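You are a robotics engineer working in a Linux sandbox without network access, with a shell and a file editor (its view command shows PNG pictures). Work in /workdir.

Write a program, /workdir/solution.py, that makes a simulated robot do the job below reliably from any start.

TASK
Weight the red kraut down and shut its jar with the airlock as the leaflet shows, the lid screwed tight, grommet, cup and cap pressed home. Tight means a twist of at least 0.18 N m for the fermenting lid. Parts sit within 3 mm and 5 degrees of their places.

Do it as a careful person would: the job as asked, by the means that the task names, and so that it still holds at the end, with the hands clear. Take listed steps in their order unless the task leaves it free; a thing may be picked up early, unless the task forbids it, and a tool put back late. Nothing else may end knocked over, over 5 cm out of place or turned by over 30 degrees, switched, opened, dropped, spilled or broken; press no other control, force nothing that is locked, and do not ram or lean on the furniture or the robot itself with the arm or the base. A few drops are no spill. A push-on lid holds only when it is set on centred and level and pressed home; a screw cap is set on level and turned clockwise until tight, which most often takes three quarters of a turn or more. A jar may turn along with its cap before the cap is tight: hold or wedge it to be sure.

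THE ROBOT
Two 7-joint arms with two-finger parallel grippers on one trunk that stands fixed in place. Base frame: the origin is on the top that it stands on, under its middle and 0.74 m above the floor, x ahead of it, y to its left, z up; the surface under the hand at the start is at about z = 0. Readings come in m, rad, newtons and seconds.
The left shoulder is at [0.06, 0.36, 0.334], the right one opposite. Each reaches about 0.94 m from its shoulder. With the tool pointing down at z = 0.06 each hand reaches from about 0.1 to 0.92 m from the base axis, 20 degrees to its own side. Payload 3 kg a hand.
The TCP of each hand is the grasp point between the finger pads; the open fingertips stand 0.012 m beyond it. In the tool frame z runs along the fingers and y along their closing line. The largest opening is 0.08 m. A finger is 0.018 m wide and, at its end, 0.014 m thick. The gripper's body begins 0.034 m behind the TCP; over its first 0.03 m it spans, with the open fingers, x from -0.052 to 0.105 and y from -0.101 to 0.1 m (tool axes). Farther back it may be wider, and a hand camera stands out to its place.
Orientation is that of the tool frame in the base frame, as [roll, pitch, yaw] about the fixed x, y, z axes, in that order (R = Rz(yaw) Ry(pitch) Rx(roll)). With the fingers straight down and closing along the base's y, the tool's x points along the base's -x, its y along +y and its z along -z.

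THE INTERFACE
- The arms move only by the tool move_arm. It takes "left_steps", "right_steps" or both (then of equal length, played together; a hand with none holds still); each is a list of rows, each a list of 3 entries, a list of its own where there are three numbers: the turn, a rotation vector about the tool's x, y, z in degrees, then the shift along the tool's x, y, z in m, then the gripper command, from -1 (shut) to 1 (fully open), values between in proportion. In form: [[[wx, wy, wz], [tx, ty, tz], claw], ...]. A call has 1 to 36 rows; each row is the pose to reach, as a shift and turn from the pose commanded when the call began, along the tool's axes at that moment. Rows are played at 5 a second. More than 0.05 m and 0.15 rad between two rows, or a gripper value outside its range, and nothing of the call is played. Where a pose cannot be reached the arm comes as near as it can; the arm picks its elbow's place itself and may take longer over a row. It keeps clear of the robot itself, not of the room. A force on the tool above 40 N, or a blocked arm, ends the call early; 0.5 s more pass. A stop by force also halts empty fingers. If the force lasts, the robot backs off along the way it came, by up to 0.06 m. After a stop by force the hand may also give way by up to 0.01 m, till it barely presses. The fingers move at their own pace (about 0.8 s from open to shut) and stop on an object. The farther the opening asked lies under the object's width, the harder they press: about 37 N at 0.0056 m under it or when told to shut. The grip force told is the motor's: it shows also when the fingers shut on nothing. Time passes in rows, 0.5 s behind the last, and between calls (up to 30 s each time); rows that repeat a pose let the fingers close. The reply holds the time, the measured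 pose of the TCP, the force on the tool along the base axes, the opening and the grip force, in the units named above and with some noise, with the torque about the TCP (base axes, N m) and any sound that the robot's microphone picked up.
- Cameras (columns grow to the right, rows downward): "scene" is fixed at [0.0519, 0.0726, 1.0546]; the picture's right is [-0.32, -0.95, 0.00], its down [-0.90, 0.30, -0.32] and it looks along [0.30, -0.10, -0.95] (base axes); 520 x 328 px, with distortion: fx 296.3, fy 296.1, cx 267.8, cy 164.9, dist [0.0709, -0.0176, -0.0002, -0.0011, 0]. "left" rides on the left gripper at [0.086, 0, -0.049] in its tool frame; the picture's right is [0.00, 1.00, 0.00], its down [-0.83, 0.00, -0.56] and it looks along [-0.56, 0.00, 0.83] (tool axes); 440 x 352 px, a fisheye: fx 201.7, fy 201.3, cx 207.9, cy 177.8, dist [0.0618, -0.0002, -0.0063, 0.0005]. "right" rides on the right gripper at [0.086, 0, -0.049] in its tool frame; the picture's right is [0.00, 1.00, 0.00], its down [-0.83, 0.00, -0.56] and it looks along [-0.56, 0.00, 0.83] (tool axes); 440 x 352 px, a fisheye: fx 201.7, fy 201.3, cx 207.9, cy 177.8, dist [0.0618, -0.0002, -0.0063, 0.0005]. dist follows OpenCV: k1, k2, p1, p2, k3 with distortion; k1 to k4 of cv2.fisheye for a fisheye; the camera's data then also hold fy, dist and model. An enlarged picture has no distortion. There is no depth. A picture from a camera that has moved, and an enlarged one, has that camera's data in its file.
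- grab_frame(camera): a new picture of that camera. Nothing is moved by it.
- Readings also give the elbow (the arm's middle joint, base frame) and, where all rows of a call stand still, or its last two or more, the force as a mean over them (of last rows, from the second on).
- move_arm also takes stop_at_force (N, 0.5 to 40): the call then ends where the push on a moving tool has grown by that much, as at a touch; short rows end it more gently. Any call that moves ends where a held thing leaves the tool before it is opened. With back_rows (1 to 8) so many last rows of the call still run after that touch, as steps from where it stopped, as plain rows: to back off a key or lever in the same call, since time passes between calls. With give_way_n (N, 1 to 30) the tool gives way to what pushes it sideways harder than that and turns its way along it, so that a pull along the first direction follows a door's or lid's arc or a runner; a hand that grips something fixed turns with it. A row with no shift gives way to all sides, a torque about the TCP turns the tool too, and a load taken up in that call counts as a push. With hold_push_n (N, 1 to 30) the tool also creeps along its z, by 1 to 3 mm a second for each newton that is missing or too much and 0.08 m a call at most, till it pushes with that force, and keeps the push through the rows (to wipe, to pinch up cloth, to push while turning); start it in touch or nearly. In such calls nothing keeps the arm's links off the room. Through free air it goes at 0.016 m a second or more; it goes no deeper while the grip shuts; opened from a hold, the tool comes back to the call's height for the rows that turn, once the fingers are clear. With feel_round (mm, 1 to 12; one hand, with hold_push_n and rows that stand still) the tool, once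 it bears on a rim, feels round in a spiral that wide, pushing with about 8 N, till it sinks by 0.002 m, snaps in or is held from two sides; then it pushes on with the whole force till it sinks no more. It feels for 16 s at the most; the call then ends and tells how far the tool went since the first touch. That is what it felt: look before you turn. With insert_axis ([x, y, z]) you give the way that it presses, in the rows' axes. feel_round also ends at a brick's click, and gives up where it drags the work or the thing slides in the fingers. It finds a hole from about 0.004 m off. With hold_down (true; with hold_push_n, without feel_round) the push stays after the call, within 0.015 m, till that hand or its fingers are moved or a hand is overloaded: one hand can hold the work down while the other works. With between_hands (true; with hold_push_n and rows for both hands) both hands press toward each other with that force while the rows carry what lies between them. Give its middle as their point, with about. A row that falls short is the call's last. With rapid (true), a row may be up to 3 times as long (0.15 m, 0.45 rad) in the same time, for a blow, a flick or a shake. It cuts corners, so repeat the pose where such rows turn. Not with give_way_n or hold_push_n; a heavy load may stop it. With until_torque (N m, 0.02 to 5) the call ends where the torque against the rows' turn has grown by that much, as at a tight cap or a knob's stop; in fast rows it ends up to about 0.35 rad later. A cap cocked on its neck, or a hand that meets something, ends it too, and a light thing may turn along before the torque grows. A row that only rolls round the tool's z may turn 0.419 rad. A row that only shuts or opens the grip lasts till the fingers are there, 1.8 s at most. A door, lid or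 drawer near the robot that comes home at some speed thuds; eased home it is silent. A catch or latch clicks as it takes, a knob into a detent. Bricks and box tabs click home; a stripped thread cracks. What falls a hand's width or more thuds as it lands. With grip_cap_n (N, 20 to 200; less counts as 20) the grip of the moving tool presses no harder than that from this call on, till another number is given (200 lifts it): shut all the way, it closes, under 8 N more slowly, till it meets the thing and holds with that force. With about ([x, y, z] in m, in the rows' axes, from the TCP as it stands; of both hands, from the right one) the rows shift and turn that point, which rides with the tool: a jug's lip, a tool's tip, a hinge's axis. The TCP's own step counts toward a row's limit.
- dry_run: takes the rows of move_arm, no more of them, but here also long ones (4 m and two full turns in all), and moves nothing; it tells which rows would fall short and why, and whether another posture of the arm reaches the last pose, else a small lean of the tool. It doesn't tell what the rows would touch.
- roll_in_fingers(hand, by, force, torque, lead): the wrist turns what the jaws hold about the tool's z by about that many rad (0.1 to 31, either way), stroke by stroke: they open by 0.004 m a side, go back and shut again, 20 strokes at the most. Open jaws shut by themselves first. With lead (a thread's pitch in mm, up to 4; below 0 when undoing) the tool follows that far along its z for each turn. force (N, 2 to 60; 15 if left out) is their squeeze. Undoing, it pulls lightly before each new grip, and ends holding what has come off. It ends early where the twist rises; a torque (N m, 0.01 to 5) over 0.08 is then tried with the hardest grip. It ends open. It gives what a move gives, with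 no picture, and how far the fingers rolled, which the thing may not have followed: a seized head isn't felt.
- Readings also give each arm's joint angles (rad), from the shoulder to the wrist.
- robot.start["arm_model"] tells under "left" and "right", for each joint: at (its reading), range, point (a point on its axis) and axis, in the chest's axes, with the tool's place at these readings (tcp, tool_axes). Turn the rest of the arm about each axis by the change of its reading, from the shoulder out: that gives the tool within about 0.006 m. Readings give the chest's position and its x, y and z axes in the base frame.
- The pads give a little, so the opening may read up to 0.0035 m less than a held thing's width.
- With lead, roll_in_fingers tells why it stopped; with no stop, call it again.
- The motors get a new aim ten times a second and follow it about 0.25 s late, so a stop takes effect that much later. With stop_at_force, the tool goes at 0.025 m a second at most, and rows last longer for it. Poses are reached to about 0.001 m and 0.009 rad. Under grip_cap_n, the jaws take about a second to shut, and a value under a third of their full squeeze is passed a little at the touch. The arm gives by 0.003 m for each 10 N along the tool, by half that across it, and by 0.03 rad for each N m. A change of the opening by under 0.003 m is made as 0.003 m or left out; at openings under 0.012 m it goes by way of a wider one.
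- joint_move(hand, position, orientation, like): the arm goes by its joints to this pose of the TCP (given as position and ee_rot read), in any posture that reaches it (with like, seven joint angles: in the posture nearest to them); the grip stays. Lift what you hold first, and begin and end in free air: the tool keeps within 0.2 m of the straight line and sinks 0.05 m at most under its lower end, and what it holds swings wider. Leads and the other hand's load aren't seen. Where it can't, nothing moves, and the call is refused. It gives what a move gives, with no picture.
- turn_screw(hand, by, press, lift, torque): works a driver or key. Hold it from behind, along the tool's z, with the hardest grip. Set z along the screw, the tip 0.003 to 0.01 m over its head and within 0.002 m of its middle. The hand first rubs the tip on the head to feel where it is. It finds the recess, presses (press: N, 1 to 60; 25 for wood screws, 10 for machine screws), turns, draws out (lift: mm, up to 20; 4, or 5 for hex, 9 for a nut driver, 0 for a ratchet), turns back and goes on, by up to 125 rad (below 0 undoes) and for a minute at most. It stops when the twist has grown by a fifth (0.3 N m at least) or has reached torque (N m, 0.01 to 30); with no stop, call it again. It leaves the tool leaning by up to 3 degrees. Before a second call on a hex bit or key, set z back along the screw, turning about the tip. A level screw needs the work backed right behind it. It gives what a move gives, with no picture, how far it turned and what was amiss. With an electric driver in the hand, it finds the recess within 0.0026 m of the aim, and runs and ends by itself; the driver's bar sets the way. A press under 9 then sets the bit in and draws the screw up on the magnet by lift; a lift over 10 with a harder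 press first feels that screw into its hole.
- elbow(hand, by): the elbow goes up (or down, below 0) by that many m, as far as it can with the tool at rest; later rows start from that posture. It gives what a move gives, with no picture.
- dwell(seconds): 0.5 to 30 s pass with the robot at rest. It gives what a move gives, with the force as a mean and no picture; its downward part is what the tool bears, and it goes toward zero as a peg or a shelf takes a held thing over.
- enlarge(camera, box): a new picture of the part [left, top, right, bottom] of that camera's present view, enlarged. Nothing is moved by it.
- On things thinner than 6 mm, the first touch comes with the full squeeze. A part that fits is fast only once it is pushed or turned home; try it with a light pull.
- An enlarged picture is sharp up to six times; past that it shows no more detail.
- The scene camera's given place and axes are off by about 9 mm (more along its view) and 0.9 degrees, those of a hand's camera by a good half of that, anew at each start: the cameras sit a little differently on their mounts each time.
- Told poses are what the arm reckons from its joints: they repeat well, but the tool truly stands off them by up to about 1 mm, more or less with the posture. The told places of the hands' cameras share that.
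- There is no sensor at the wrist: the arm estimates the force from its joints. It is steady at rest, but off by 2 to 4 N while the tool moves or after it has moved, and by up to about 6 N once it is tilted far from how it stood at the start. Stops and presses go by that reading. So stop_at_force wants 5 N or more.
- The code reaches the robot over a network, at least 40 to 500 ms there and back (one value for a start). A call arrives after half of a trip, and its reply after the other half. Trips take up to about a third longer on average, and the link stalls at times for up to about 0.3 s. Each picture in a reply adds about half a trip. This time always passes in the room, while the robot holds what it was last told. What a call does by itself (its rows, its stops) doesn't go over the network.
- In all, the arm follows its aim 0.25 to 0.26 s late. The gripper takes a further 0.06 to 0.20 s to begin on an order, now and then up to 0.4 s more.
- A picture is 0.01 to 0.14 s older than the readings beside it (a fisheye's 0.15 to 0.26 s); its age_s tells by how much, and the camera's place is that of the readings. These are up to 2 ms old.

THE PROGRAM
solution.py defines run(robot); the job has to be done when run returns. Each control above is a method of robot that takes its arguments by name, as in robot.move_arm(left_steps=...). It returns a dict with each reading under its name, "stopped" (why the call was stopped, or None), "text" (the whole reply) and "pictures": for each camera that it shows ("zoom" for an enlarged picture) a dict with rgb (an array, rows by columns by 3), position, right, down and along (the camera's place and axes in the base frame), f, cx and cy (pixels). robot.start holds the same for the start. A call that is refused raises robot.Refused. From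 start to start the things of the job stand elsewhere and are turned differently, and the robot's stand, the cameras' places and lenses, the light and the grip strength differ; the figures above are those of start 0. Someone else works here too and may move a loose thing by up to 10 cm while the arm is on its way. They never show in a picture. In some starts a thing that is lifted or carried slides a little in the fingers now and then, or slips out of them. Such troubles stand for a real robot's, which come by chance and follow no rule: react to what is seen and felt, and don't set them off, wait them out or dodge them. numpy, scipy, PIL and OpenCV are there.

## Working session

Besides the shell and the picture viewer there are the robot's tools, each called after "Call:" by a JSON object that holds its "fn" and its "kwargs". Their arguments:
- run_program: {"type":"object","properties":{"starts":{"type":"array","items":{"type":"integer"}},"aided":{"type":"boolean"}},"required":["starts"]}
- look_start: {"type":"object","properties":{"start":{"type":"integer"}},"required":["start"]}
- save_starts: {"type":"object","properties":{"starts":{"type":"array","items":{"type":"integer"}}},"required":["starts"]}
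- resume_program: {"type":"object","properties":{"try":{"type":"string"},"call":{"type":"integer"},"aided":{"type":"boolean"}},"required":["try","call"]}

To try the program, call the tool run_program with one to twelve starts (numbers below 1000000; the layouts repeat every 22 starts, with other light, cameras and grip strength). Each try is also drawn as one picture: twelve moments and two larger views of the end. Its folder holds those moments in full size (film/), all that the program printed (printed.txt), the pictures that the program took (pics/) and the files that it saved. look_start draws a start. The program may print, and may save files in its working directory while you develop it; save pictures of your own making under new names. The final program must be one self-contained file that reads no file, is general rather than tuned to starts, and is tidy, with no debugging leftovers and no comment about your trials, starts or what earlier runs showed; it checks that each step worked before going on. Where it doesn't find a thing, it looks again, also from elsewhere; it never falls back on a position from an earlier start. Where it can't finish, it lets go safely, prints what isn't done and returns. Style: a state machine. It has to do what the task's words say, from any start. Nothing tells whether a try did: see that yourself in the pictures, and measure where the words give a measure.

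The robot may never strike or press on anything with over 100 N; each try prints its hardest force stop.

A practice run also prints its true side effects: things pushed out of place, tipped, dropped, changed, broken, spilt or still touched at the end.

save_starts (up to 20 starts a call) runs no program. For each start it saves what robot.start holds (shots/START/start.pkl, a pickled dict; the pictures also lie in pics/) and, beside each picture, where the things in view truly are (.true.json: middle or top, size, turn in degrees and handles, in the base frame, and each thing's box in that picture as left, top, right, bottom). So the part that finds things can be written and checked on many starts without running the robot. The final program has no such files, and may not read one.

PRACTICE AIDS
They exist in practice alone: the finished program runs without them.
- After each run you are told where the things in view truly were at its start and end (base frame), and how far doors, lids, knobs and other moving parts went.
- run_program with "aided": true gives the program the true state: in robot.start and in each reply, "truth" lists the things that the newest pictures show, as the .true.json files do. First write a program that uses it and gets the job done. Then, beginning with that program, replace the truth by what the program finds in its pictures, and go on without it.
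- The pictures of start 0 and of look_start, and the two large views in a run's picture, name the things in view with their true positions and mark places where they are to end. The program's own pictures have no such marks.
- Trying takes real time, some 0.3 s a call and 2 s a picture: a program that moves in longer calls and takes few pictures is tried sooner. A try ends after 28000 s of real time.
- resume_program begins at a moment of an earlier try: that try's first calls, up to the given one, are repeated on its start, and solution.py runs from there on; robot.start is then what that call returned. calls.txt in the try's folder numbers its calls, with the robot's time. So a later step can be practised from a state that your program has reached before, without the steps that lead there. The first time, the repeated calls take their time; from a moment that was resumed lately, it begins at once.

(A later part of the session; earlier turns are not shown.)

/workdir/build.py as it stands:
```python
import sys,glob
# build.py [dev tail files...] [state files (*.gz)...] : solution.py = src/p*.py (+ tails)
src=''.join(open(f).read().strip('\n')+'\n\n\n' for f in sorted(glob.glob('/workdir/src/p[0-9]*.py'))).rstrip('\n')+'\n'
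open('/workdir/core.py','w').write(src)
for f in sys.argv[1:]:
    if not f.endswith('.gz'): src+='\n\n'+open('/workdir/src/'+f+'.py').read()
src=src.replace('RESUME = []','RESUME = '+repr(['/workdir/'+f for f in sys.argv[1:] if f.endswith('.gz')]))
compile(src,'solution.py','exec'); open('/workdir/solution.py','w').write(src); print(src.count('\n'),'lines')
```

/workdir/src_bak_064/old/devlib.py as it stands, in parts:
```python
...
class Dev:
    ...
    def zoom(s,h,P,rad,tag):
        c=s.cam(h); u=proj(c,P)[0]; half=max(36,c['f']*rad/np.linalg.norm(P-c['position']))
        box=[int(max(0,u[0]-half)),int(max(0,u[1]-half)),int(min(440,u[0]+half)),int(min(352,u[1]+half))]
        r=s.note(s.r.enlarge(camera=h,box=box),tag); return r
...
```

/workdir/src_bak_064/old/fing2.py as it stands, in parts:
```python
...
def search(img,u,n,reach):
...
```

```bash
cd /workdir && python3 build.py && cp solution.py final_069.py && cp -r src src_bak_069 && awk 'length>120' solution.py | wc -l && python3 -c "import solution; print('ok')" && grep -n -i "open(\|truth\|pickle\|debug\|TODO" solution.py
```

```text
1994 lines
0
ok
```

Call:
{"fn": "run_program", "kwargs": {"starts": [202,203,204,205,206,207,208,209,215,217]}}

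```text
start 202: the program ran to its end; ended at 958 s after 636 calls; force stops 0; side effects: none; picture: runs/069_start202/film.png
truly, at the start (base frame, m): kraut jar middle [0.269, -0.009, 0.061], turned -91.0 degrees; packing disc middle [0.152, 0.237, 0.022], turned 100.0 degrees; pickling weight middle [0.284, 0.318, 0.024], turned -6.0 degrees; jar seal middle [0.397, 0.141, 0.015], turned 113.0 degrees; airlock bell middle [0.32, -0.165, 0.029], turned -31.0 degrees; fermenting lid middle [0.236, -0.204, 0.03], turned -89.0 degrees; rubber grommet middle [0.423, -0.201, 0.02], turned 150.0 degrees; airlock cup middle [0.409, -0.262, 0.028], turned 135.0 degrees; airlock cap middle [0.343, -0.31, 0.023], turned -86.0 degrees; kraut jar leaflet middle [0.577, 0.064, 0.133], turned -92.0 degrees; kraut jar parts board middle [0.315, 0.23, 0.005], turned -90.0 degrees; kraut jar parts board middle [0.311, -0.233, 0.015], turned -89.0 degrees; blue t-shirt middle [0.285, -0.566, 0.028], its own corners (two of the hem, then the upper outer ends) [[0.222, -0.548, 0.002], [0.251, -0.635, 0.002], [0.281, -0.662, 0.001], [0.241, -0.484, 0.001]], the middle of its top edge [0.385, -0.587, 0.002], 20% lying open
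truly, at the end (base frame, m): kraut jar middle [0.269, -0.009, 0.061], turned -90.0 degrees; packing disc middle [0.27, -0.009, 0.103], turned -104.0 degrees; pickling weight middle [0.27, -0.009, 0.106], turned -100.0 degrees; airlock bell middle [0.27, -0.009, 0.191], turned -31.0 degrees; fermenting lid middle [0.269, -0.009, 0.128], turned 18.0 degrees; rubber grommet middle [0.269, -0.009, 0.149], turned 137.0 degrees; airlock cup middle [0.269, -0.009, 0.174], turned 10.0 degrees; airlock cap middle [0.269, -0.009, 0.204], turned -66.0 degrees; blue t-shirt middle [0.285, -0.566, 0.028], its own corners (two of the hem, then the upper outer ends) [[0.222, -0.548, 0.002], [0.251, -0.635, 0.002], [0.281, -0.662, 0.001], [0.241, -0.484, 0.001]], the middle of its top edge [0.385, -0.587, 0.002], 20% lying open; kraut jar parts board middle [0.311, -0.233, 0.015], turned -89.0 degrees; kraut jar parts board middle [0.315, 0.23, 0.005], turned -90.0 degrees
packing disc: joint_move was refused: it found no way there; nothing moved
Done: the kraut is weighted down and the jar is shut with its airlock.

start 203: the program ran to its end; ended at 987 s after 666 calls; force stops 0; side effects: none; picture: runs/069_start203/film.png
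truly, at the start (base frame, m): kraut jar middle [0.219, 0.024, 0.061], turned 87.0 degrees; packing disc middle [0.169, 0.258, 0.025], turned -117.0 degrees; pickling weight middle [0.293, 0.338, 0.024], turned -106.0 degrees; jar seal middle [0.314, 0.201, 0.015], turned -80.0 degrees; airlock bell middle [0.425, -0.098, 0.01], turned -8.0 degrees; fermenting lid middle [0.265, -0.196, 0.03], turned 38.0 degrees; rubber grommet middle [0.478, -0.251, 0.01], turned -113.0 degrees; airlock cup middle [0.282, -0.328, 0.028], turned 12.0 degrees; airlock cap middle [0.434, -0.324, 0.023], turned 76.0 degrees; kraut jar leaflet middle [0.58, 0.009, 0.133], turned -93.0 degrees; kraut jar parts board middle [0.315, -0.23, 0.015], turned -90.0 degrees; blue t-shirt middle [0.285, -0.566, 0.028], its own corners (two of the hem, then the upper outer ends) [[0.222, -0.548, 0.002], [0.251, -0.635, 0.002], [0.281, -0.662, 0.001], [0.241, -0.484, 0.001]], the middle of its top edge [0.385, -0.587, 0.002], 20% lying open
truly, at the end (base frame, m): kraut jar middle [0.22, 0.024, 0.061], turned 88.0 degrees; packing disc middle [0.219, 0.024, 0.103], turned -65.0 degrees; pickling weight middle [0.219, 0.024, 0.106], turned 171.0 degrees; airlock bell middle [0.22, 0.025, 0.191], turned 62.0 degrees; fermenting lid middle [0.22, 0.024, 0.128], turned -117.0 degrees; rubber grommet middle [0.22, 0.024, 0.148], turned -17.0 degrees; airlock cup middle [0.22, 0.024, 0.174], turned -21.0 degrees; airlock cap middle [0.22, 0.024, 0.204], turned 95.0 degrees; blue t-shirt middle [0.285, -0.566, 0.028], its own corners (two of the hem, then the upper outer ends) [[0.222, -0.548, 0.002], [0.251, -0.635, 0.002], [0.281, -0.662, 0.001], [0.241, -0.484, 0.001]], the middle of its top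 edge [0.385, -0.587, 0.002], 20% lying open; kraut jar parts board middle [0.286, 0.274, 0.005], turned -88.0 degrees; kraut jar parts board middle [0.315, -0.23, 0.015], turned -90.0 degrees
Done: the kraut is weighted down and the jar is shut with its airlock.

start 204: the program ran to its end; ended at 1004 s after 666 calls; force stops 0; side effects: none; picture: runs/069_start204/film.png
truly, at the start (base frame, m): kraut jar middle [0.202, -0.067, 0.061], turned 83.0 degrees; packing disc middle [0.328, 0.098, 0.025], turned 67.0 degrees; pickling weight middle [0.199, 0.193, 0.024], turned -76.0 degrees; jar seal middle [0.399, 0.247, 0.015], turned 179.0 degrees; airlock bell middle [0.3, -0.462, 0.009], turned -179.0 degrees; fermenting lid middle [0.24, -0.3, 0.03], turned -90.0 degrees; rubber grommet middle [0.432, -0.252, 0.02], turned 28.0 degrees; airlock cup middle [0.356, -0.31, 0.028], turned -154.0 degrees; airlock cap middle [0.337, -0.258, 0.023], turned 1.0 degrees; kraut jar leaflet middle [0.587, -0.077, 0.133], turned -88.0 degrees; blue t-shirt middle [0.285, -0.666, 0.028], its own corners (two of the hem, then the upper outer ends) [[0.222, -0.648, 0.002], [0.251, -0.735, 0.002], [0.281, -0.762, 0.001], [0.241, -0.584, 0.001]], the middle of its top edge [0.385, -0.687, 0.002], 20% lying open; kraut jar parts board middle [0.315, -0.33, 0.015], turned -90.0 degrees
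truly, at the end (base frame, m): kraut jar middle [0.202, -0.066, 0.061], turned 84.0 degrees; packing disc middle [0.201, -0.066, 0.103], turned 14.0 degrees; pickling weight middle [0.202, -0.066, 0.106], turned -80.0 degrees; airlock bell middle [0.203, -0.066, 0.191], turned -165.0 degrees; fermenting lid middle [0.202, -0.066, 0.128], turned 23.0 degrees; rubber grommet middle [0.202, -0.066, 0.149], turned 53.0 degrees; airlock cup middle [0.202, -0.066, 0.174], turned 6.0 degrees; airlock cap middle [0.202, -0.066, 0.204], turned -24.0 degrees; kraut jar parts board middle [0.315, -0.33, 0.015], turned -90.0 degrees; blue t-shirt middle [0.285, -0.666, 0.028], its own corners (two of the hem, then the upper outer ends) [[0.222, -0.648, 0.002], [0.251, -0.735, 0.002], [0.281, -0.762, 0.001], [0.241, -0.584, 0.001]], the middle of its top edge [0.385, -0.687, 0.002], 20% lying open
packing disc: it is no longer where it was
Done: the kraut is weighted down and the jar is shut with its airlock.

start 205: the program ran to its end; ended at 1476 s after 811 calls; force stops 0; side effects: none; picture: runs/069_start205/film.png
truly, at the start (base frame, m): kraut jar middle [0.312, 0.011, 0.061], turned 165.0 degrees; packing disc middle [0.191, 0.287, 0.025], turned 105.0 degrees; pickling weight middle [0.155, 0.182, 0.022], turned -93.0 degrees; jar seal middle [0.339, 0.224, 0.015], turned 116.0 degrees; airlock bell middle [0.447, -0.154, 0.029], turned 75.0 degrees; fermenting lid middle [0.24, -0.2, 0.03], turned -90.0 degrees; rubber grommet middle [0.344, -0.322, 0.02], turned -167.0 degrees; airlock cup middle [0.359, -0.21, 0.028], turned -47.0 degrees; airlock cap middle [0.457, -0.264, 0.023], turned -52.0 degrees; kraut jar leaflet middle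 [0.57, 0.0, 0.133], turned -90.0 degrees; kraut jar parts board middle [0.315, -0.23, 0.015], turned -90.0 degrees; blue t-shirt middle [0.285, -0.566, 0.028], its own corners (two of the hem, then the upper outer ends) [[0.222, -0.548, 0.002], [0.251, -0.635, 0.002], [0.281, -0.662, 0.001], [0.241, -0.484, 0.001]], the middle of its top edge [0.385, -0.587, 0.002], 20% lying open; kraut jar parts board middle [0.315, 0.23, 0.005], turned -90.0 degrees
truly, at the end (base frame, m): kraut jar middle [0.313, 0.01, 0.061], turned 164.0 degrees; airlock bell middle [0.313, 0.01, 0.191], turned 90.0 degrees; fermenting lid middle [0.313, 0.01, 0.129], turned -112.0 degrees; rubber grommet middle [0.313, 0.01, 0.149], turned 142.0 degrees; airlock cup middle [0.313, 0.01, 0.174], turned -66.0 degrees; airlock cap middle [0.313, 0.01, 0.204], turned -22.0 degrees; blue t-shirt middle [0.285, -0.566, 0.028], its own corners (two of the hem, then the upper outer ends) [[0.222, -0.548, 0.002], [0.251, -0.635, 0.002], [0.281, -0.662, 0.001], [0.241, -0.484, 0.001]], the middle of its top edge [0.385, -0.587, 0.002], 20% lying open; kraut jar parts board middle [0.315, -0.23, 0.015], turned -90.0 degrees; kraut jar parts board middle [0.315, 0.23, 0.005], turned -90.0 degrees
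lid: it slipped out of the fingers
grommet: the fingers did not close on it
grommet: the fingers did not close on it
grommet: it does not go down to its seat
grommet: the fingers did not close on it
grommet: it does not go down to its seat
grommet: it does not go down to its seat
Done: the kraut is weighted down and the jar is shut with its airlock.

start 206: the program ran to its end; ended at 858 s after 614 calls; force stops 0; side effects: none; picture: runs/069_start206/film.png
truly, at the start (base frame, m): kraut jar middle [0.207, -0.015, 0.061], turned -155.0 degrees; packing disc middle [0.166, 0.241, 0.025], turned -66.0 degrees; pickling weight middle [0.327, 0.345, 0.022], turned -170.0 degrees; jar seal middle [0.352, 0.154, 0.015], turned -37.0 degrees; airlock bell middle [0.322, -0.175, 0.029], turned 170.0 degrees; fermenting lid middle [0.24, -0.2, 0.03], turned -90.0 degrees; rubber grommet middle [0.324, -0.26, 0.02], turned -19.0 degrees; airlock cup middle [0.387, -0.24, 0.028], turned -67.0 degrees; airlock cap middle [0.439, -0.319, 0.023], turned 94.0 degrees; kraut jar leaflet middle [0.586, 0.017, 0.133], turned -90.0 degrees; kraut jar parts board middle [0.315, -0.23, 0.015], turned -90.0 degrees; blue t-shirt middle [0.285, -0.566, 0.028], its own corners (two of the hem, then the upper outer ends) [[0.222, -0.548, 0.002], [0.251, -0.635, 0.002], [0.281, -0.662, 0.001], [0.241, -0.484, 0.001]], the middle of its top edge [0.385, -0.587, 0.002], 20% lying open
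truly, at the end (base frame, m): kraut jar middle [0.208, -0.015, 0.061], turned -155.0 degrees; packing disc middle [0.208, -0.015, 0.103], turned -1.0 degrees; pickling weight middle [0.208, -0.015, 0.106], turned 65.0 degrees; airlock bell middle [0.208, -0.014, 0.191], turned 160.0 degrees; fermenting lid middle [0.208, -0.015, 0.128], turned 71.0 degrees; rubber grommet middle [0.208, -0.015, 0.149], turned -39.0 degrees; airlock cup middle [0.208, -0.015, 0.174], turned -45.0 degrees; airlock cap middle [0.208, -0.015, 0.204], turned 144.0 degrees; blue t-shirt middle [0.285, -0.566, 0.028], its own corners (two of the hem, then the upper outer ends) [[0.222, -0.548, 0.002], [0.251, -0.635, 0.002], [0.281, -0.662, 0.001], [0.241, -0.484, 0.001]], the middle of its top edge [0.385, -0.587, 0.002], 20% lying open; kraut jar parts board middle [0.315, -0.23, 0.015], turned -90.0 degrees; kraut jar parts board middle [0.305, 0.228, 0.005], turned -92.0 degrees
Done: the kraut is weighted down and the jar is shut with its airlock.

start 207: the program ran to its end; ended at 1029 s after 697 calls; force stops 0; side effects: none; picture: runs/069_start207/film.png
truly, at the start (base frame, m): kraut jar middle [0.307, 0.003, 0.061], turned -76.0 degrees; packing disc middle [0.159, 0.237, 0.025], turned -82.0 degrees; pickling weight middle [0.281, 0.353, 0.024], turned -66.0 degrees; jar seal middle [0.359, 0.192, 0.015], turned 177.0 degrees; airlock bell middle [0.35, -0.307, 0.029], turned -72.0 degrees; fermenting lid middle [0.246, -0.175, 0.03], turned -178.0 degrees; rubber grommet middle [0.261, -0.344, 0.02], turned 163.0 degrees; airlock cup middle [0.367, -0.064, 0.018], turned -111.0 degrees; airlock cap middle [0.407, -0.27, 0.023], turned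 84.0 degrees; kraut jar leaflet middle [0.591, 0.02, 0.133], turned -90.0 degrees; blue t-shirt middle [0.285, -0.566, 0.028], its own corners (two of the hem, then the upper outer ends) [[0.222, -0.548, 0.002], [0.251, -0.635, 0.002], [0.281, -0.662, 0.001], [0.241, -0.484, 0.001]], the middle of its top edge [0.385, -0.587, 0.002], 20% lying open; kraut jar parts board middle [0.309, -0.238, 0.015], turned -89.0 degrees
truly, at the end (base frame, m): kraut jar middle [0.307, 0.004, 0.061], turned -75.0 degrees; packing disc middle [0.308, 0.003, 0.103], turned -30.0 degrees; pickling weight middle [0.308, 0.003, 0.106], turned -100.0 degrees; airlock bell middle [0.308, 0.004, 0.191], turned -32.0 degrees; fermenting lid middle [0.307, 0.004, 0.128], turned 24.0 degrees; rubber grommet middle [0.307, 0.004, 0.149], turned 138.0 degrees; airlock cup middle [0.307, 0.004, 0.174], turned -11.0 degrees; airlock cap middle [0.307, 0.004, 0.204], turned 109.0 degrees; blue t-shirt middle [0.285, -0.566, 0.028], its own corners (two of the hem, then the upper outer ends) [[0.222, -0.548, 0.002], [0.251, -0.635, 0.002], [0.281, -0.662, 0.001], [0.241, -0.484, 0.001]], the middle of its top edge [0.385, -0.587, 0.002], 20% lying open; kraut jar parts board middle [0.3, 0.259, 0.005], turned -83.0 degrees; kraut jar parts board middle [0.309, -0.238, 0.015], turned -89.0 degrees
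bell: it does not sit as it should
Done: the kraut is weighted down and the jar is shut with its airlock.

start 208: the program ran to its end; ended at 939 s after 588 calls; force stops 0; side effects: none; picture: runs/069_start208/film.png
truly, at the start (base frame, m): kraut jar middle [0.346, 0.018, 0.061], turned -3.0 degrees; packing disc middle [0.268, 0.175, 0.025], turned 12.0 degrees; pickling weight middle [0.268, 0.338, 0.024], turned 159.0 degrees; jar seal middle [0.386, 0.226, 0.015], turned 14.0 degrees; airlock bell middle [0.432, -0.202, 0.029], turned -15.0 degrees; fermenting lid middle [0.257, -0.137, 0.03], turned 79.0 degrees; rubber grommet middle [0.322, -0.353, 0.01], turned 144.0 degrees; airlock cup middle [0.258, -0.298, 0.028], turned -56.0 degrees; airlock cap middle [0.346, -0.261, 0.023], turned -23.0 degrees; kraut jar leaflet middle [0.588, 0.03, 0.133], turned -91.0 degrees; kraut jar parts board middle [0.315, -0.23, 0.015], turned -90.0 degrees; blue t-shirt middle [0.285, -0.566, 0.028], its own corners (two of the hem, then the upper outer ends) [[0.222, -0.548, 0.002], [0.251, -0.635, 0.002], [0.281, -0.662, 0.001], [0.241, -0.484, 0.001]], the middle of its top edge [0.385, -0.587, 0.002], 20% lying open
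truly, at the end (base frame, m): kraut jar middle [0.346, 0.018, 0.061], turned -2.0 degrees; packing disc middle [0.346, 0.018, 0.103], turned -25.0 degrees; pickling weight middle [0.346, 0.018, 0.106], turned -130.0 degrees; airlock bell middle [0.345, 0.018, 0.191], turned -15.0 degrees; fermenting lid middle [0.346, 0.018, 0.128], turned -74.0 degrees; rubber grommet middle [0.346, 0.018, 0.149], turned -156.0 degrees; airlock cup middle [0.346, 0.018, 0.174], turned 176.0 degrees; airlock cap middle [0.346, 0.018, 0.204], turned -5.0 degrees; blue t-shirt middle [0.285, -0.566, 0.028], its own corners (two of the hem, then the upper outer ends) [[0.222, -0.548, 0.002], [0.251, -0.635, 0.002], [0.281, -0.662, 0.001], [0.241, -0.484, 0.001]], the middle of its top edge [0.385, -0.587, 0.002], 20% lying open; kraut jar parts board middle [0.315, 0.23, 0.005], turned -90.0 degrees; kraut jar parts board middle [0.315, -0.23, 0.015], turned -90.0 degrees
Done: the kraut is weighted down and the jar is shut with its airlock.

start 209: the program ran to its end; ended at 952 s after 599 calls; force stops 0; side effects: none; picture: runs/069_start209/film.png
truly, at the start (base frame, m): kraut jar middle [0.282, 0.018, 0.061], turned -77.0 degrees; packing disc middle [0.149, 0.22, 0.022], turned -170.0 degrees; pickling weight middle [0.269, 0.216, 0.024], turned -113.0 degrees; jar seal middle [0.403, 0.301, 0.015], turned -116.0 degrees; airlock bell middle [0.381, -0.302, 0.029], turned 114.0 degrees; fermenting lid middle [0.276, -0.141, 0.03], turned 159.0 degrees; rubber grommet middle [0.356, -0.248, 0.02], turned 104.0 degrees; airlock cup middle [0.42, -0.168, 0.028], turned 43.0 degrees; airlock cap middle [0.411, -0.105, 0.018], turned -77.0 degrees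; kraut jar leaflet middle [0.589, 0.011, 0.133], turned -89.0 degrees; kraut jar parts board middle [0.315, -0.23, 0.015], turned -90.0 degrees; blue t-shirt middle [0.285, -0.566, 0.028], its own corners (two of the hem, then the upper outer ends) [[0.222, -0.548, 0.002], [0.251, -0.635, 0.002], [0.281, -0.662, 0.001], [0.241, -0.484, 0.001]], the middle of its top edge [0.385, -0.587, 0.002], 20% lying open
truly, at the end (base frame, m): kraut jar middle [0.282, 0.018, 0.061], turned -76.0 degrees; packing disc middle [0.283, 0.019, 0.103], turned -47.0 degrees; pickling weight middle [0.282, 0.019, 0.106], turned -87.0 degrees; fermenting lid middle [0.282, 0.018, 0.129], turned 39.0 degrees; rubber grommet middle [0.282, 0.018, 0.149], turned -15.0 degrees; airlock cup middle [0.282, 0.018, 0.174], turned -8.0 degrees; airlock cap middle [0.282, 0.018, 0.204], turned -88.0 degrees; blue t-shirt middle [0.285, -0.566, 0.028], its own corners (two of the hem, then the upper outer ends) [[0.222, -0.548, 0.002], [0.251, -0.635, 0.002], [0.281, -0.662, 0.001], [0.241, -0.484, 0.001]], the middle of its top edge [0.385, -0.587, 0.002], 20% lying open; kraut jar parts board middle [0.315, 0.23, 0.005], turned -90.0 degrees; kraut jar parts board middle [0.315, -0.23, 0.015], turned -90.0 degrees
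grommet: it does not go down to its seat
Done: the kraut is weighted down and the jar is shut with its airlock.

start 215: the program ran to its end; ended at 967 s after 646 calls; force stops 0; side effects: none; picture: runs/069_start215/film.png
truly, at the start (base frame, m): kraut jar middle [0.234, -0.01, 0.061], turned 124.0 degrees; packing disc middle [0.215, 0.145, 0.025], turned -19.0 degrees; pickling weight middle [0.317, 0.329, 0.024], turned 35.0 degrees; jar seal middle [0.346, 0.153, 0.015], turned -97.0 degrees; airlock bell middle [0.441, -0.189, 0.029], turned 80.0 degrees; fermenting lid middle [0.24, -0.2, 0.03], turned -90.0 degrees; rubber grommet middle [0.269, -0.381, 0.01], turned 73.0 degrees; airlock cup middle [0.402, -0.161, 0.028], turned -77.0 degrees; airlock cap middle [0.455, -0.312, 0.023], turned -13.0 degrees; kraut jar leaflet middle [0.583, -0.016, 0.133], turned -91.0 degrees; kraut jar parts board middle [0.315, -0.23, 0.015], turned -90.0 degrees; blue t-shirt middle [0.285, -0.566, 0.028], its own corners (two of the hem, then the upper outer ends) [[0.222, -0.548, 0.002], [0.251, -0.635, 0.002], [0.281, -0.662, 0.001], [0.241, -0.484, 0.001]], the middle of its top edge [0.385, -0.587, 0.002], 20% lying open; kraut jar parts board middle [0.309, 0.235, 0.005], turned -90.0 degrees
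truly, at the end (base frame, m): kraut jar middle [0.233, -0.01, 0.061], turned 126.0 degrees; packing disc middle [0.233, -0.01, 0.103], turned 49.0 degrees; pickling weight middle [0.233, -0.009, 0.106], turned 91.0 degrees; airlock bell middle [0.233, -0.009, 0.191], turned 70.0 degrees; fermenting lid middle [0.233, -0.01, 0.128], turned 101.0 degrees; rubber grommet middle [0.233, -0.01, 0.148], turned -54.0 degrees; airlock cup middle [0.233, -0.01, 0.174], turned -56.0 degrees; airlock cap middle [0.233, -0.01, 0.204], turned 17.0 degrees; blue t-shirt middle [0.285, -0.566, 0.028], its own corners (two of the hem, then the upper outer ends) [[0.222, -0.548, 0.002], [0.251, -0.635, 0.002], [0.281, -0.662, 0.001], [0.241, -0.484, 0.001]], the middle of its top edge [0.385, -0.587, 0.002], 20% lying open; kraut jar parts board middle [0.309, 0.235, 0.005], turned -90.0 degrees; kraut jar parts board middle [0.315, -0.23, 0.015], turned -90.0 degrees
Done: the kraut is weighted down and the jar is shut with its airlock.

start 217: the program ran to its end; ended at 878 s after 627 calls; force stops 1, the hardest at 46 N; side effects: none; picture: runs/069_start217/film.png
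truly, at the start (base frame, m): kraut jar middle [0.257, 0.022, 0.061], turned 147.0 degrees; pickling weight middle [0.286, 0.249, 0.024], turned -102.0 degrees; jar seal middle [0.393, 0.318, 0.015], turned 177.0 degrees; airlock bell middle [0.37, -0.306, 0.029], turned -109.0 degrees; fermenting lid middle [0.284, -0.151, 0.03], turned 128.0 degrees; rubber grommet middle [0.403, -0.137, 0.02], turned 83.0 degrees; airlock cup middle [0.478, -0.333, 0.024], turned 32.0 degrees; airlock cap middle [0.449, -0.262, 0.023], turned 57.0 degrees; kraut jar leaflet middle [0.57, 0.0, 0.133], turned -90.0 degrees; kraut jar parts board middle [0.315, -0.23, 0.015], turned -90.0 degrees; blue t-shirt middle [0.285, -0.566, 0.028], its own corners (two of the hem, then the upper outer ends) [[0.222, -0.548, 0.002], [0.251, -0.635, 0.002], [0.281, -0.662, 0.001], [0.241, -0.484, 0.001]], the middle of its top edge [0.385, -0.587, 0.002], 20% lying open
truly, at the end (base frame, m): kraut jar middle [0.257, 0.024, 0.061], turned 149.0 degrees; packing disc middle [0.257, 0.024, 0.103], turned -141.0 degrees; pickling weight middle [0.257, 0.024, 0.106], turned -135.0 degrees; airlock bell middle [0.257, 0.024, 0.191], turned -104.0 degrees; fermenting lid middle [0.257, 0.024, 0.129], turned -39.0 degrees; rubber grommet middle [0.257, 0.024, 0.149], turned 54.0 degrees; airlock cup middle [0.257, 0.024, 0.174], turned 9.0 degrees; airlock cap middle [0.257, 0.024, 0.204], turned 117.0 degrees; blue t-shirt middle [0.285, -0.566, 0.028], its own corners (two of the hem, then the upper outer ends) [[0.222, -0.548, 0.002], [0.251, -0.635, 0.002], [0.281, -0.662, 0.001], [0.241, -0.484, 0.001]], the middle of its top edge [0.385, -0.587, 0.002], 20% lying open; kraut jar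 parts board middle [0.294, 0.238, 0.005], turned -90.0 degrees; kraut jar parts board middle [0.315, -0.23, 0.015], turned -90.0 degrees
cap: it does not go down to its seat
Done: the kraut is weighted down and the jar is shut with its airlock.
```

```bash
cd /workdir && cmp solution.py final_069.py && cat mont.py | head -30; for s in 205 209 217; do ls runs/069_start$s/pics/*.png | wc -l; done; ls runs/069_start205/film; cat runs/069_start217/printed.txt
```

```text
import sys,cv2,numpy as np
# mont.py out cols scale files...
out=sys.argv[1]; cols=int(sys.argv[2]); sc=float(sys.argv[3]); fs=sys.argv[4:]
ims=[]
for f in fs:
    im=cv2.imread(f); im=cv2.resize(im,None,fx=sc,fy=sc,interpolation=cv2.INTER_CUBIC if sc>1 else cv2.INTER_AREA)
    cv2.putText(im,'/'.join(f.split('/')[-3::2])[-28:] if f.count('/')>2 else f[-28:],(2,12),cv2.FONT_HERSHEY_SIMPLEX,0.42,(0,0,255),1)
    ims.append(im)
h=max(i.shape[0] for i in ims); w=max(i.shape[1] for i in ims)
rows=(len(ims)+cols-1)//cols
M=np.zeros((rows*h,cols*w,3),np.uint8)
for k,i in enumerate(ims):
    M[k//cols*h:k//cols*h+i.shape[0],k%cols*w:k%cols*w+i.shape[1]]=i
cv2.imwrite(out,M)
197
151
151
00_0s.png
01_47s.png
02_96s.png
03_152s.png
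04_214s.png
05_346s.png
06_479s.png
07_711s.png
08_849s.png
09_1049s.png
10_1227s.png
11_1476s.png
cap: it does not go down to its seat
Done: the kraut is weighted down and the jar is shut with its airlock.
```

View /workdir/runs/069_start205/film.png

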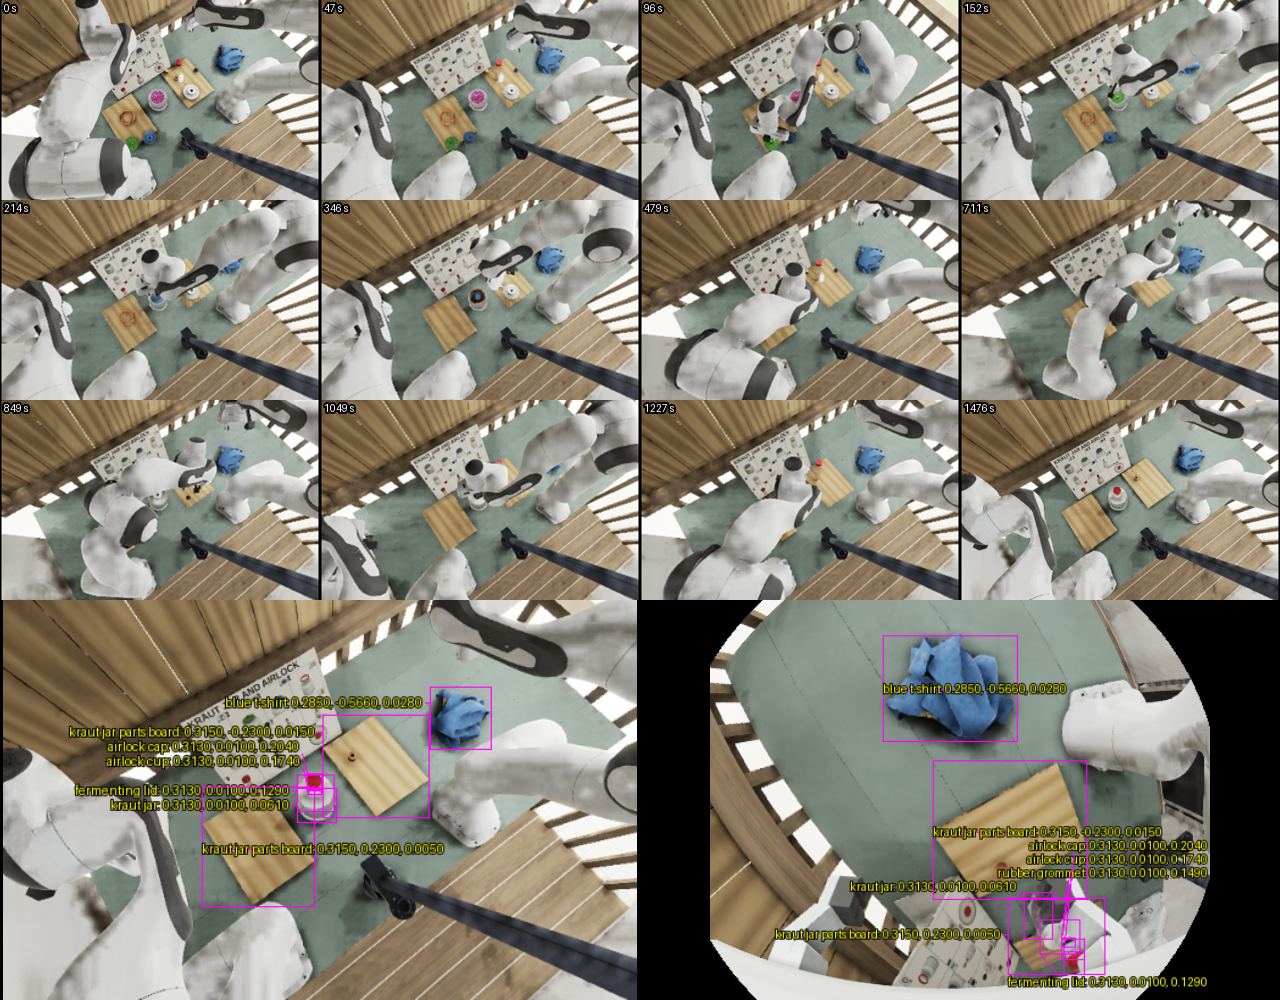

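```bash
cd /workdir && cat > ends.py <<'EOF'
import glob, re, cv2, numpy as np, sys
A, B = [], []
for d in sorted(glob.glob(f'runs/{sys.argv[1]}_start*')):
    fs = sorted(glob.glob(d + '/pics/*zoom.png'), key=lambda f: int(re.search(r'/(\d+)_zoom', f)[1]))
    best = None
    for f in fs:
        im = cv2.imread(f); h = cv2.cvtColor(im, cv2.COLOR_BGR2HSV); n = im.shape[0]
        c = h[n // 4: 3 * n // 4, n // 4: 3 * n // 4]
        blue = ((c[..., 0] > 98) & (c[..., 0] < 122) & (c[..., 1] > 90) & (c[..., 2] > 60)).mean()
        if blue > 0.08: best = f
    for L, f in ((A, best), (B, fs[-1])):
        im = cv2.resize(cv2.imread(f), (300, 300), interpolation=cv2.INTER_AREA)
        cv2.putText(im, d[-3:] + ' ' + f.split('/')[-1], (3, 14), cv2.FONT_HERSHEY_SIMPLEX, 0.5, (0, 255, 255), 1); L.append(im)
T = A + B
cv2.imwrite('pics/ends_069.png', np.vstack([np.hstack(T[i:i + 5]) for i in range(0, 20, 5)]))
EOF
python3 ends.py 069
```

```text
(no output)
```

View /workdir/pics/ends_069.png

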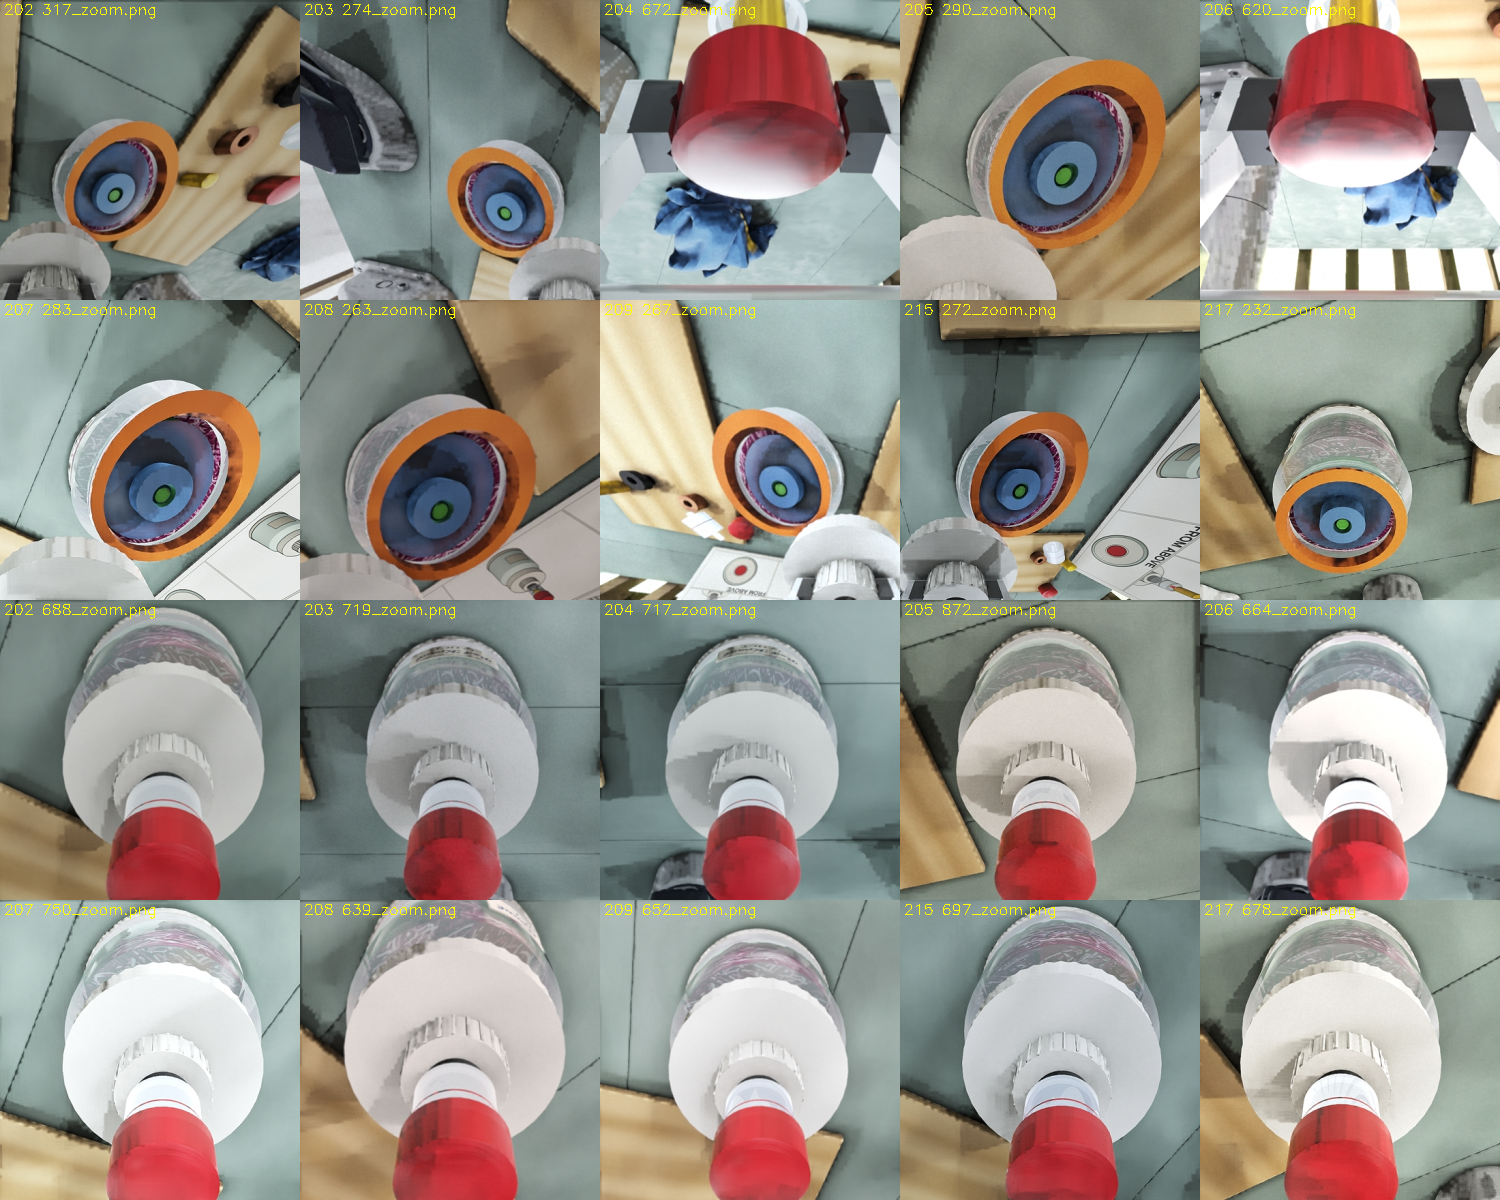

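```bash
cd /workdir && cat > ends2.py <<'EOF'
import glob, re, cv2, numpy as np
def zooms(s): return sorted(glob.glob(f'runs/069_start{s}/pics/*zoom.png'), key=lambda f: int(re.search(r'/(\d+)_zoom', f)[1]))
def frac(f, lo, hi):
    h = cv2.cvtColor(cv2.imread(f), cv2.COLOR_BGR2HSV)
    return ((h[..., 0] > lo) & (h[..., 0] < hi) & (h[..., 1] > 120) & (h[..., 2] > 60)).mean()
T = []
for s in (204, 206):
    z = zooms(s); T.append([f for f in z[:len(z) * 5 // 10] if frac(f, 98, 122) > 0.02 and frac(f, 7, 17) > 0.02][-1])
T += zooms(209)[-13:-3:2] + zooms(217)[-17:]
ims = []
for f in T:
    im = cv2.resize(cv2.imread(f), (250, 250), interpolation=cv2.INTER_AREA)
    cv2.putText(im, f.split('/')[1][-3:] + ' ' + f.split('/')[-1], (3, 14), cv2.FONT_HERSHEY_SIMPLEX, 0.5, (255, 0, 255), 1); ims.append(im)
cv2.imwrite('pics/ends2_069.png', np.vstack([np.hstack(ims[i:i + 6]) for i in range(0, 24, 6)]))
EOF
python3 ends2.py
python3 - <<'EOF'
import glob,re
for s in (217,):
    L=[l.split() for l in open(f'/workdir/runs/069_start{s}/calls.txt')]
    t=[float(l[1]) for l in L]
    print(' '.join(f"{l[0]}:{l[3][:4]}:{t[i]-t[i-1]:.1f}" for i,l in enumerate(L) if i and (170<i<300 or i>545)))
EOF
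```

```text
172:move:1.3 173:move:1.4 174:move:2.0 175:join:3.2 176:dwel:1.1 177:enla:0.1 178:enla:0.1 179:join:2.6 180:join:2.3 181:dwel:1.1 182:enla:0.1 183:enla:0.1 184:join:2.8 185:dry_:0.1 186:dwel:1.0 187:enla:0.1 188:move:1.3 189:move:1.0 190:dwel:1.1 191:move:2.0 192:move:5.6 193:move:1.4 194:join:2.8 195:dwel:1.1 196:enla:0.1 197:enla:0.1 198:join:2.8 199:join:2.6 200:dwel:1.0 201:enla:0.1 202:enla:0.1 203:join:3.0 204:join:2.1 205:dwel:1.1 206:grab:0.1 207:join:3.7 208:join:2.7 209:dwel:1.1 210:enla:0.1 211:grab:0.1 212:join:10.6 213:join:2.1 214:join:2.3 215:join:2.4 216:dry_:0.1 217:move:1.4 218:dwel:1.0 219:enla:0.1 220:move:1.1 221:dwel:1.0 222:move:1.8 223:move:1.8 224:move:2.8 225:move:1.4 226:dwel:1.0 227:enla:0.1 228:join:1.8 229:join:1.4 230:dry_:0.1 231:dwel:1.1 232:grab:0.1 233:enla:0.1 234:move:1.5 235:dwel:1.1 236:enla:0.1 237:enla:0.1 238:move:1.1 239:dwel:1.1 240:move:0.8 241:dwel:1.0 242:move:0.8 243:dwel:1.1 244:move:1.9 245:move:1.6 246:move:1.4 247:move:1.4 248:move:1.4 249:join:1.7 250:dwel:1.1 251:enla:0.0 252:enla:0.2 253:join:2.4 254:join:2.2 255:dwel:1.1 256:enla:0.1 257:enla:0.1 258:join:3.0 259:join:2.4 260:dry_:0.1 261:dwel:1.1 262:enla:0.0 263:move:1.5 264:move:0.8 265:dwel:1.1 266:move:4.6 267:move:0.8 268:move:1.2 269:move:0.8 270:move:1.9 271:move:1.5 272:move:1.9 273:move:0.8 274:move:7.6 275:move:0.7 276:move:7.6 277:move:0.8 278:move:9.2 279:move:0.7 280:move:1.4 281:move:0.8 282:move:3.4 283:move:1.5 284:move:1.6 285:move:0.8 286:move:8.4 287:move:0.7 288:move:7.6 289:move:0.8 290:move:7.6 291:move:0.8 292:move:1.3 293:move:0.8 294:move:3.5 295:move:1.6 296:move:2.1 297:move:0.7 298:move:3.3 299:move:0.8 300:move:0.9 547:move:2.5 548:move:1.4 549:dwel:1.1 550:enla:0.1 551:join:2.8 552:dry_:0.1 553:dwel:1.0 554:grab:0.1 555:enla:0.2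 556:move:1.2 557:dwel:1.1 558:enla:0.1 559:enla:0.2 560:move:0.9 561:dwel:1.1 562:move:2.3 563:move:1.4 564:dwel:1.1 565:enla:0.1 566:join:1.4 567:dry_:0.0 568:dwel:1.1 569:grab:0.1 570:enla:0.1 571:move:1.5 572:dwel:1.0 573:enla:0.1 574:enla:0.2 575:move:0.9 576:dwel:1.1 577:move:0.8 578:dwel:1.0 579:move:0.9 580:dwel:1.1 581:move:2.5 582:move:1.4 583:move:1.4 584:move:1.5 585:move:1.6 586:join:1.6 587:dwel:1.1 588:enla:0.1 589:enla:0.1 590:join:3.2 591:join:3.0 592:dwel:1.1 593:enla:0.1 594:enla:0.1 595:join:1.4 596:dry_:0.1 597:dwel:1.1 598:enla:0.1 599:move:1.8 600:move:1.0 601:dwel:1.1 602:move:2.0 603:move:2.0 604:move:2.0 605:move:2.0 606:move:2.0 607:move:1.9 608:move:2.0 609:dwel:2.6 610:move:2.4 611:move:1.2 612:move:1.8 613:join:2.2 614:join:2.1 615:join:2.0 616:join:2.0 617:dwel:1.1 618:enla:0.1 619:enla:0.1 620:join:2.4 621:join:2.1 622:join:2.1 623:join:2.1 624:dwel:1.1 625:enla:0.1 626:enla:0.1 627:join:3.4
```

View /workdir/pics/ends2_069.png

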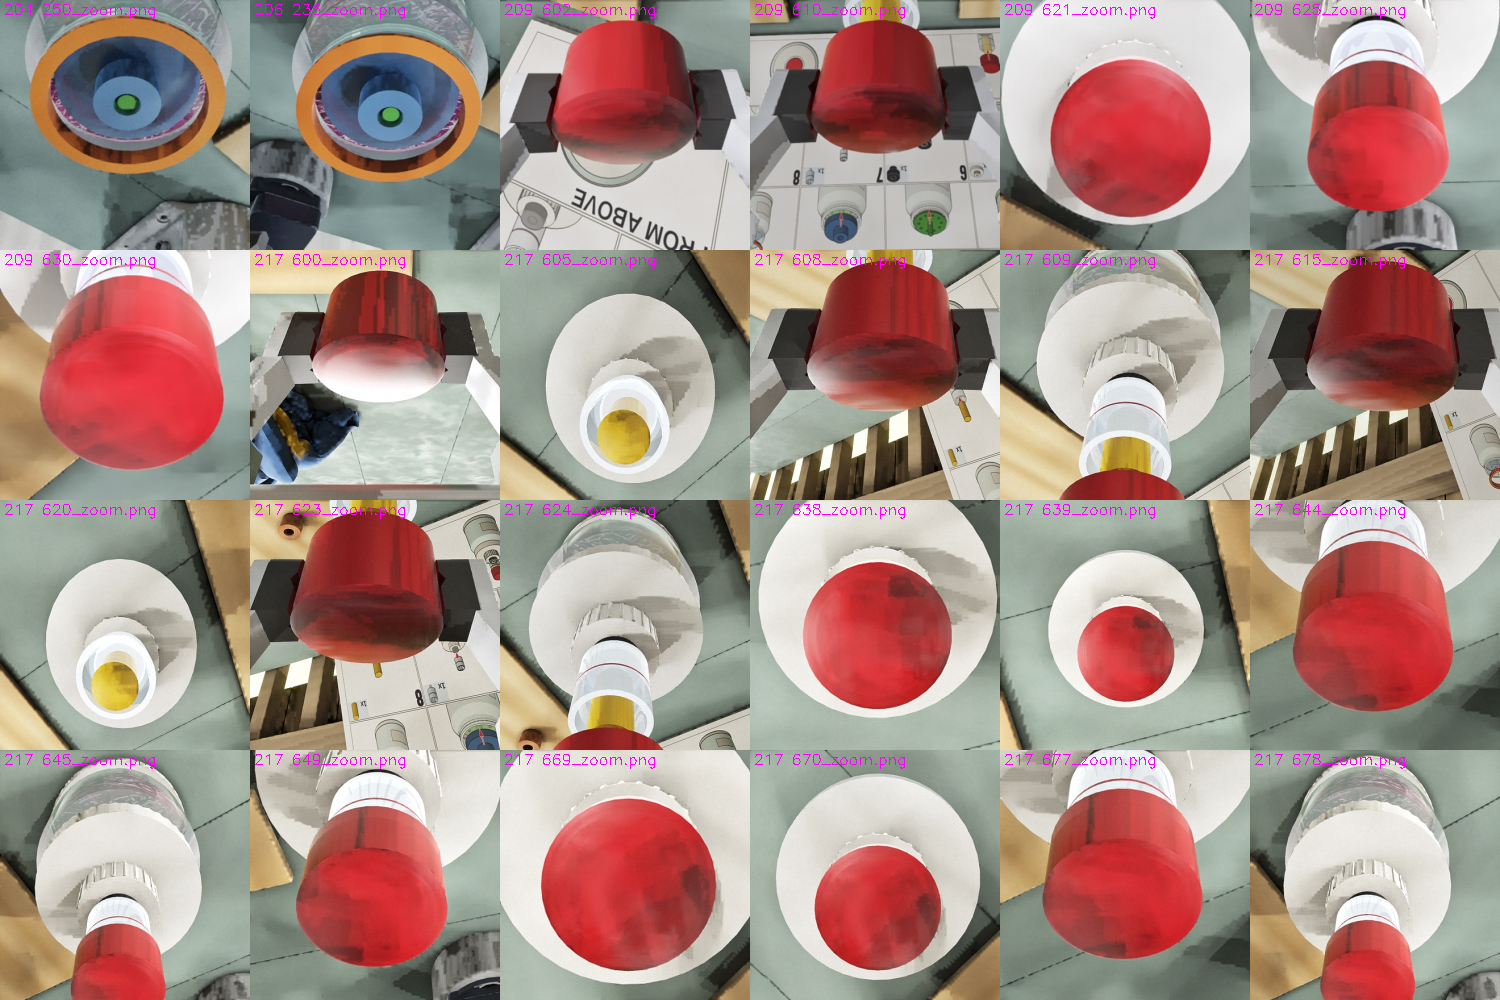

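```bash
cd /workdir && cat > ends3.py <<'EOF'
import glob, re, cv2, numpy as np
def zooms(s): return sorted(glob.glob(f'runs/069_start{s}/pics/*zoom.png'), key=lambda f: int(re.search(r'/(\d+)_zoom', f)[1]))
num = lambda f: int(re.search(r'/(\d+)_zoom', f)[1])
T = [f for f in zooms(209) if 603 <= num(f) <= 612][:3] + [f for f in zooms(205) if 283 <= num(f) <= 470][:21]
ims = []
for f in T:
    im = cv2.resize(cv2.imread(f), (250, 250), interpolation=cv2.INTER_AREA)
    cv2.putText(im, f.split('/')[1][-3:] + ' ' + f.split('/')[-1], (3, 14), cv2.FONT_HERSHEY_SIMPLEX, 0.5, (255, 0, 255), 1); ims.append(im)
ims += [0 * ims[0]] * (24 - len(ims))
cv2.imwrite('pics/ends3_069.png', np.vstack([np.hstack(ims[i:i + 6]) for i in range(0, 24, 6)]))
EOF
python3 ends3.py
```

```text
(no output)
```

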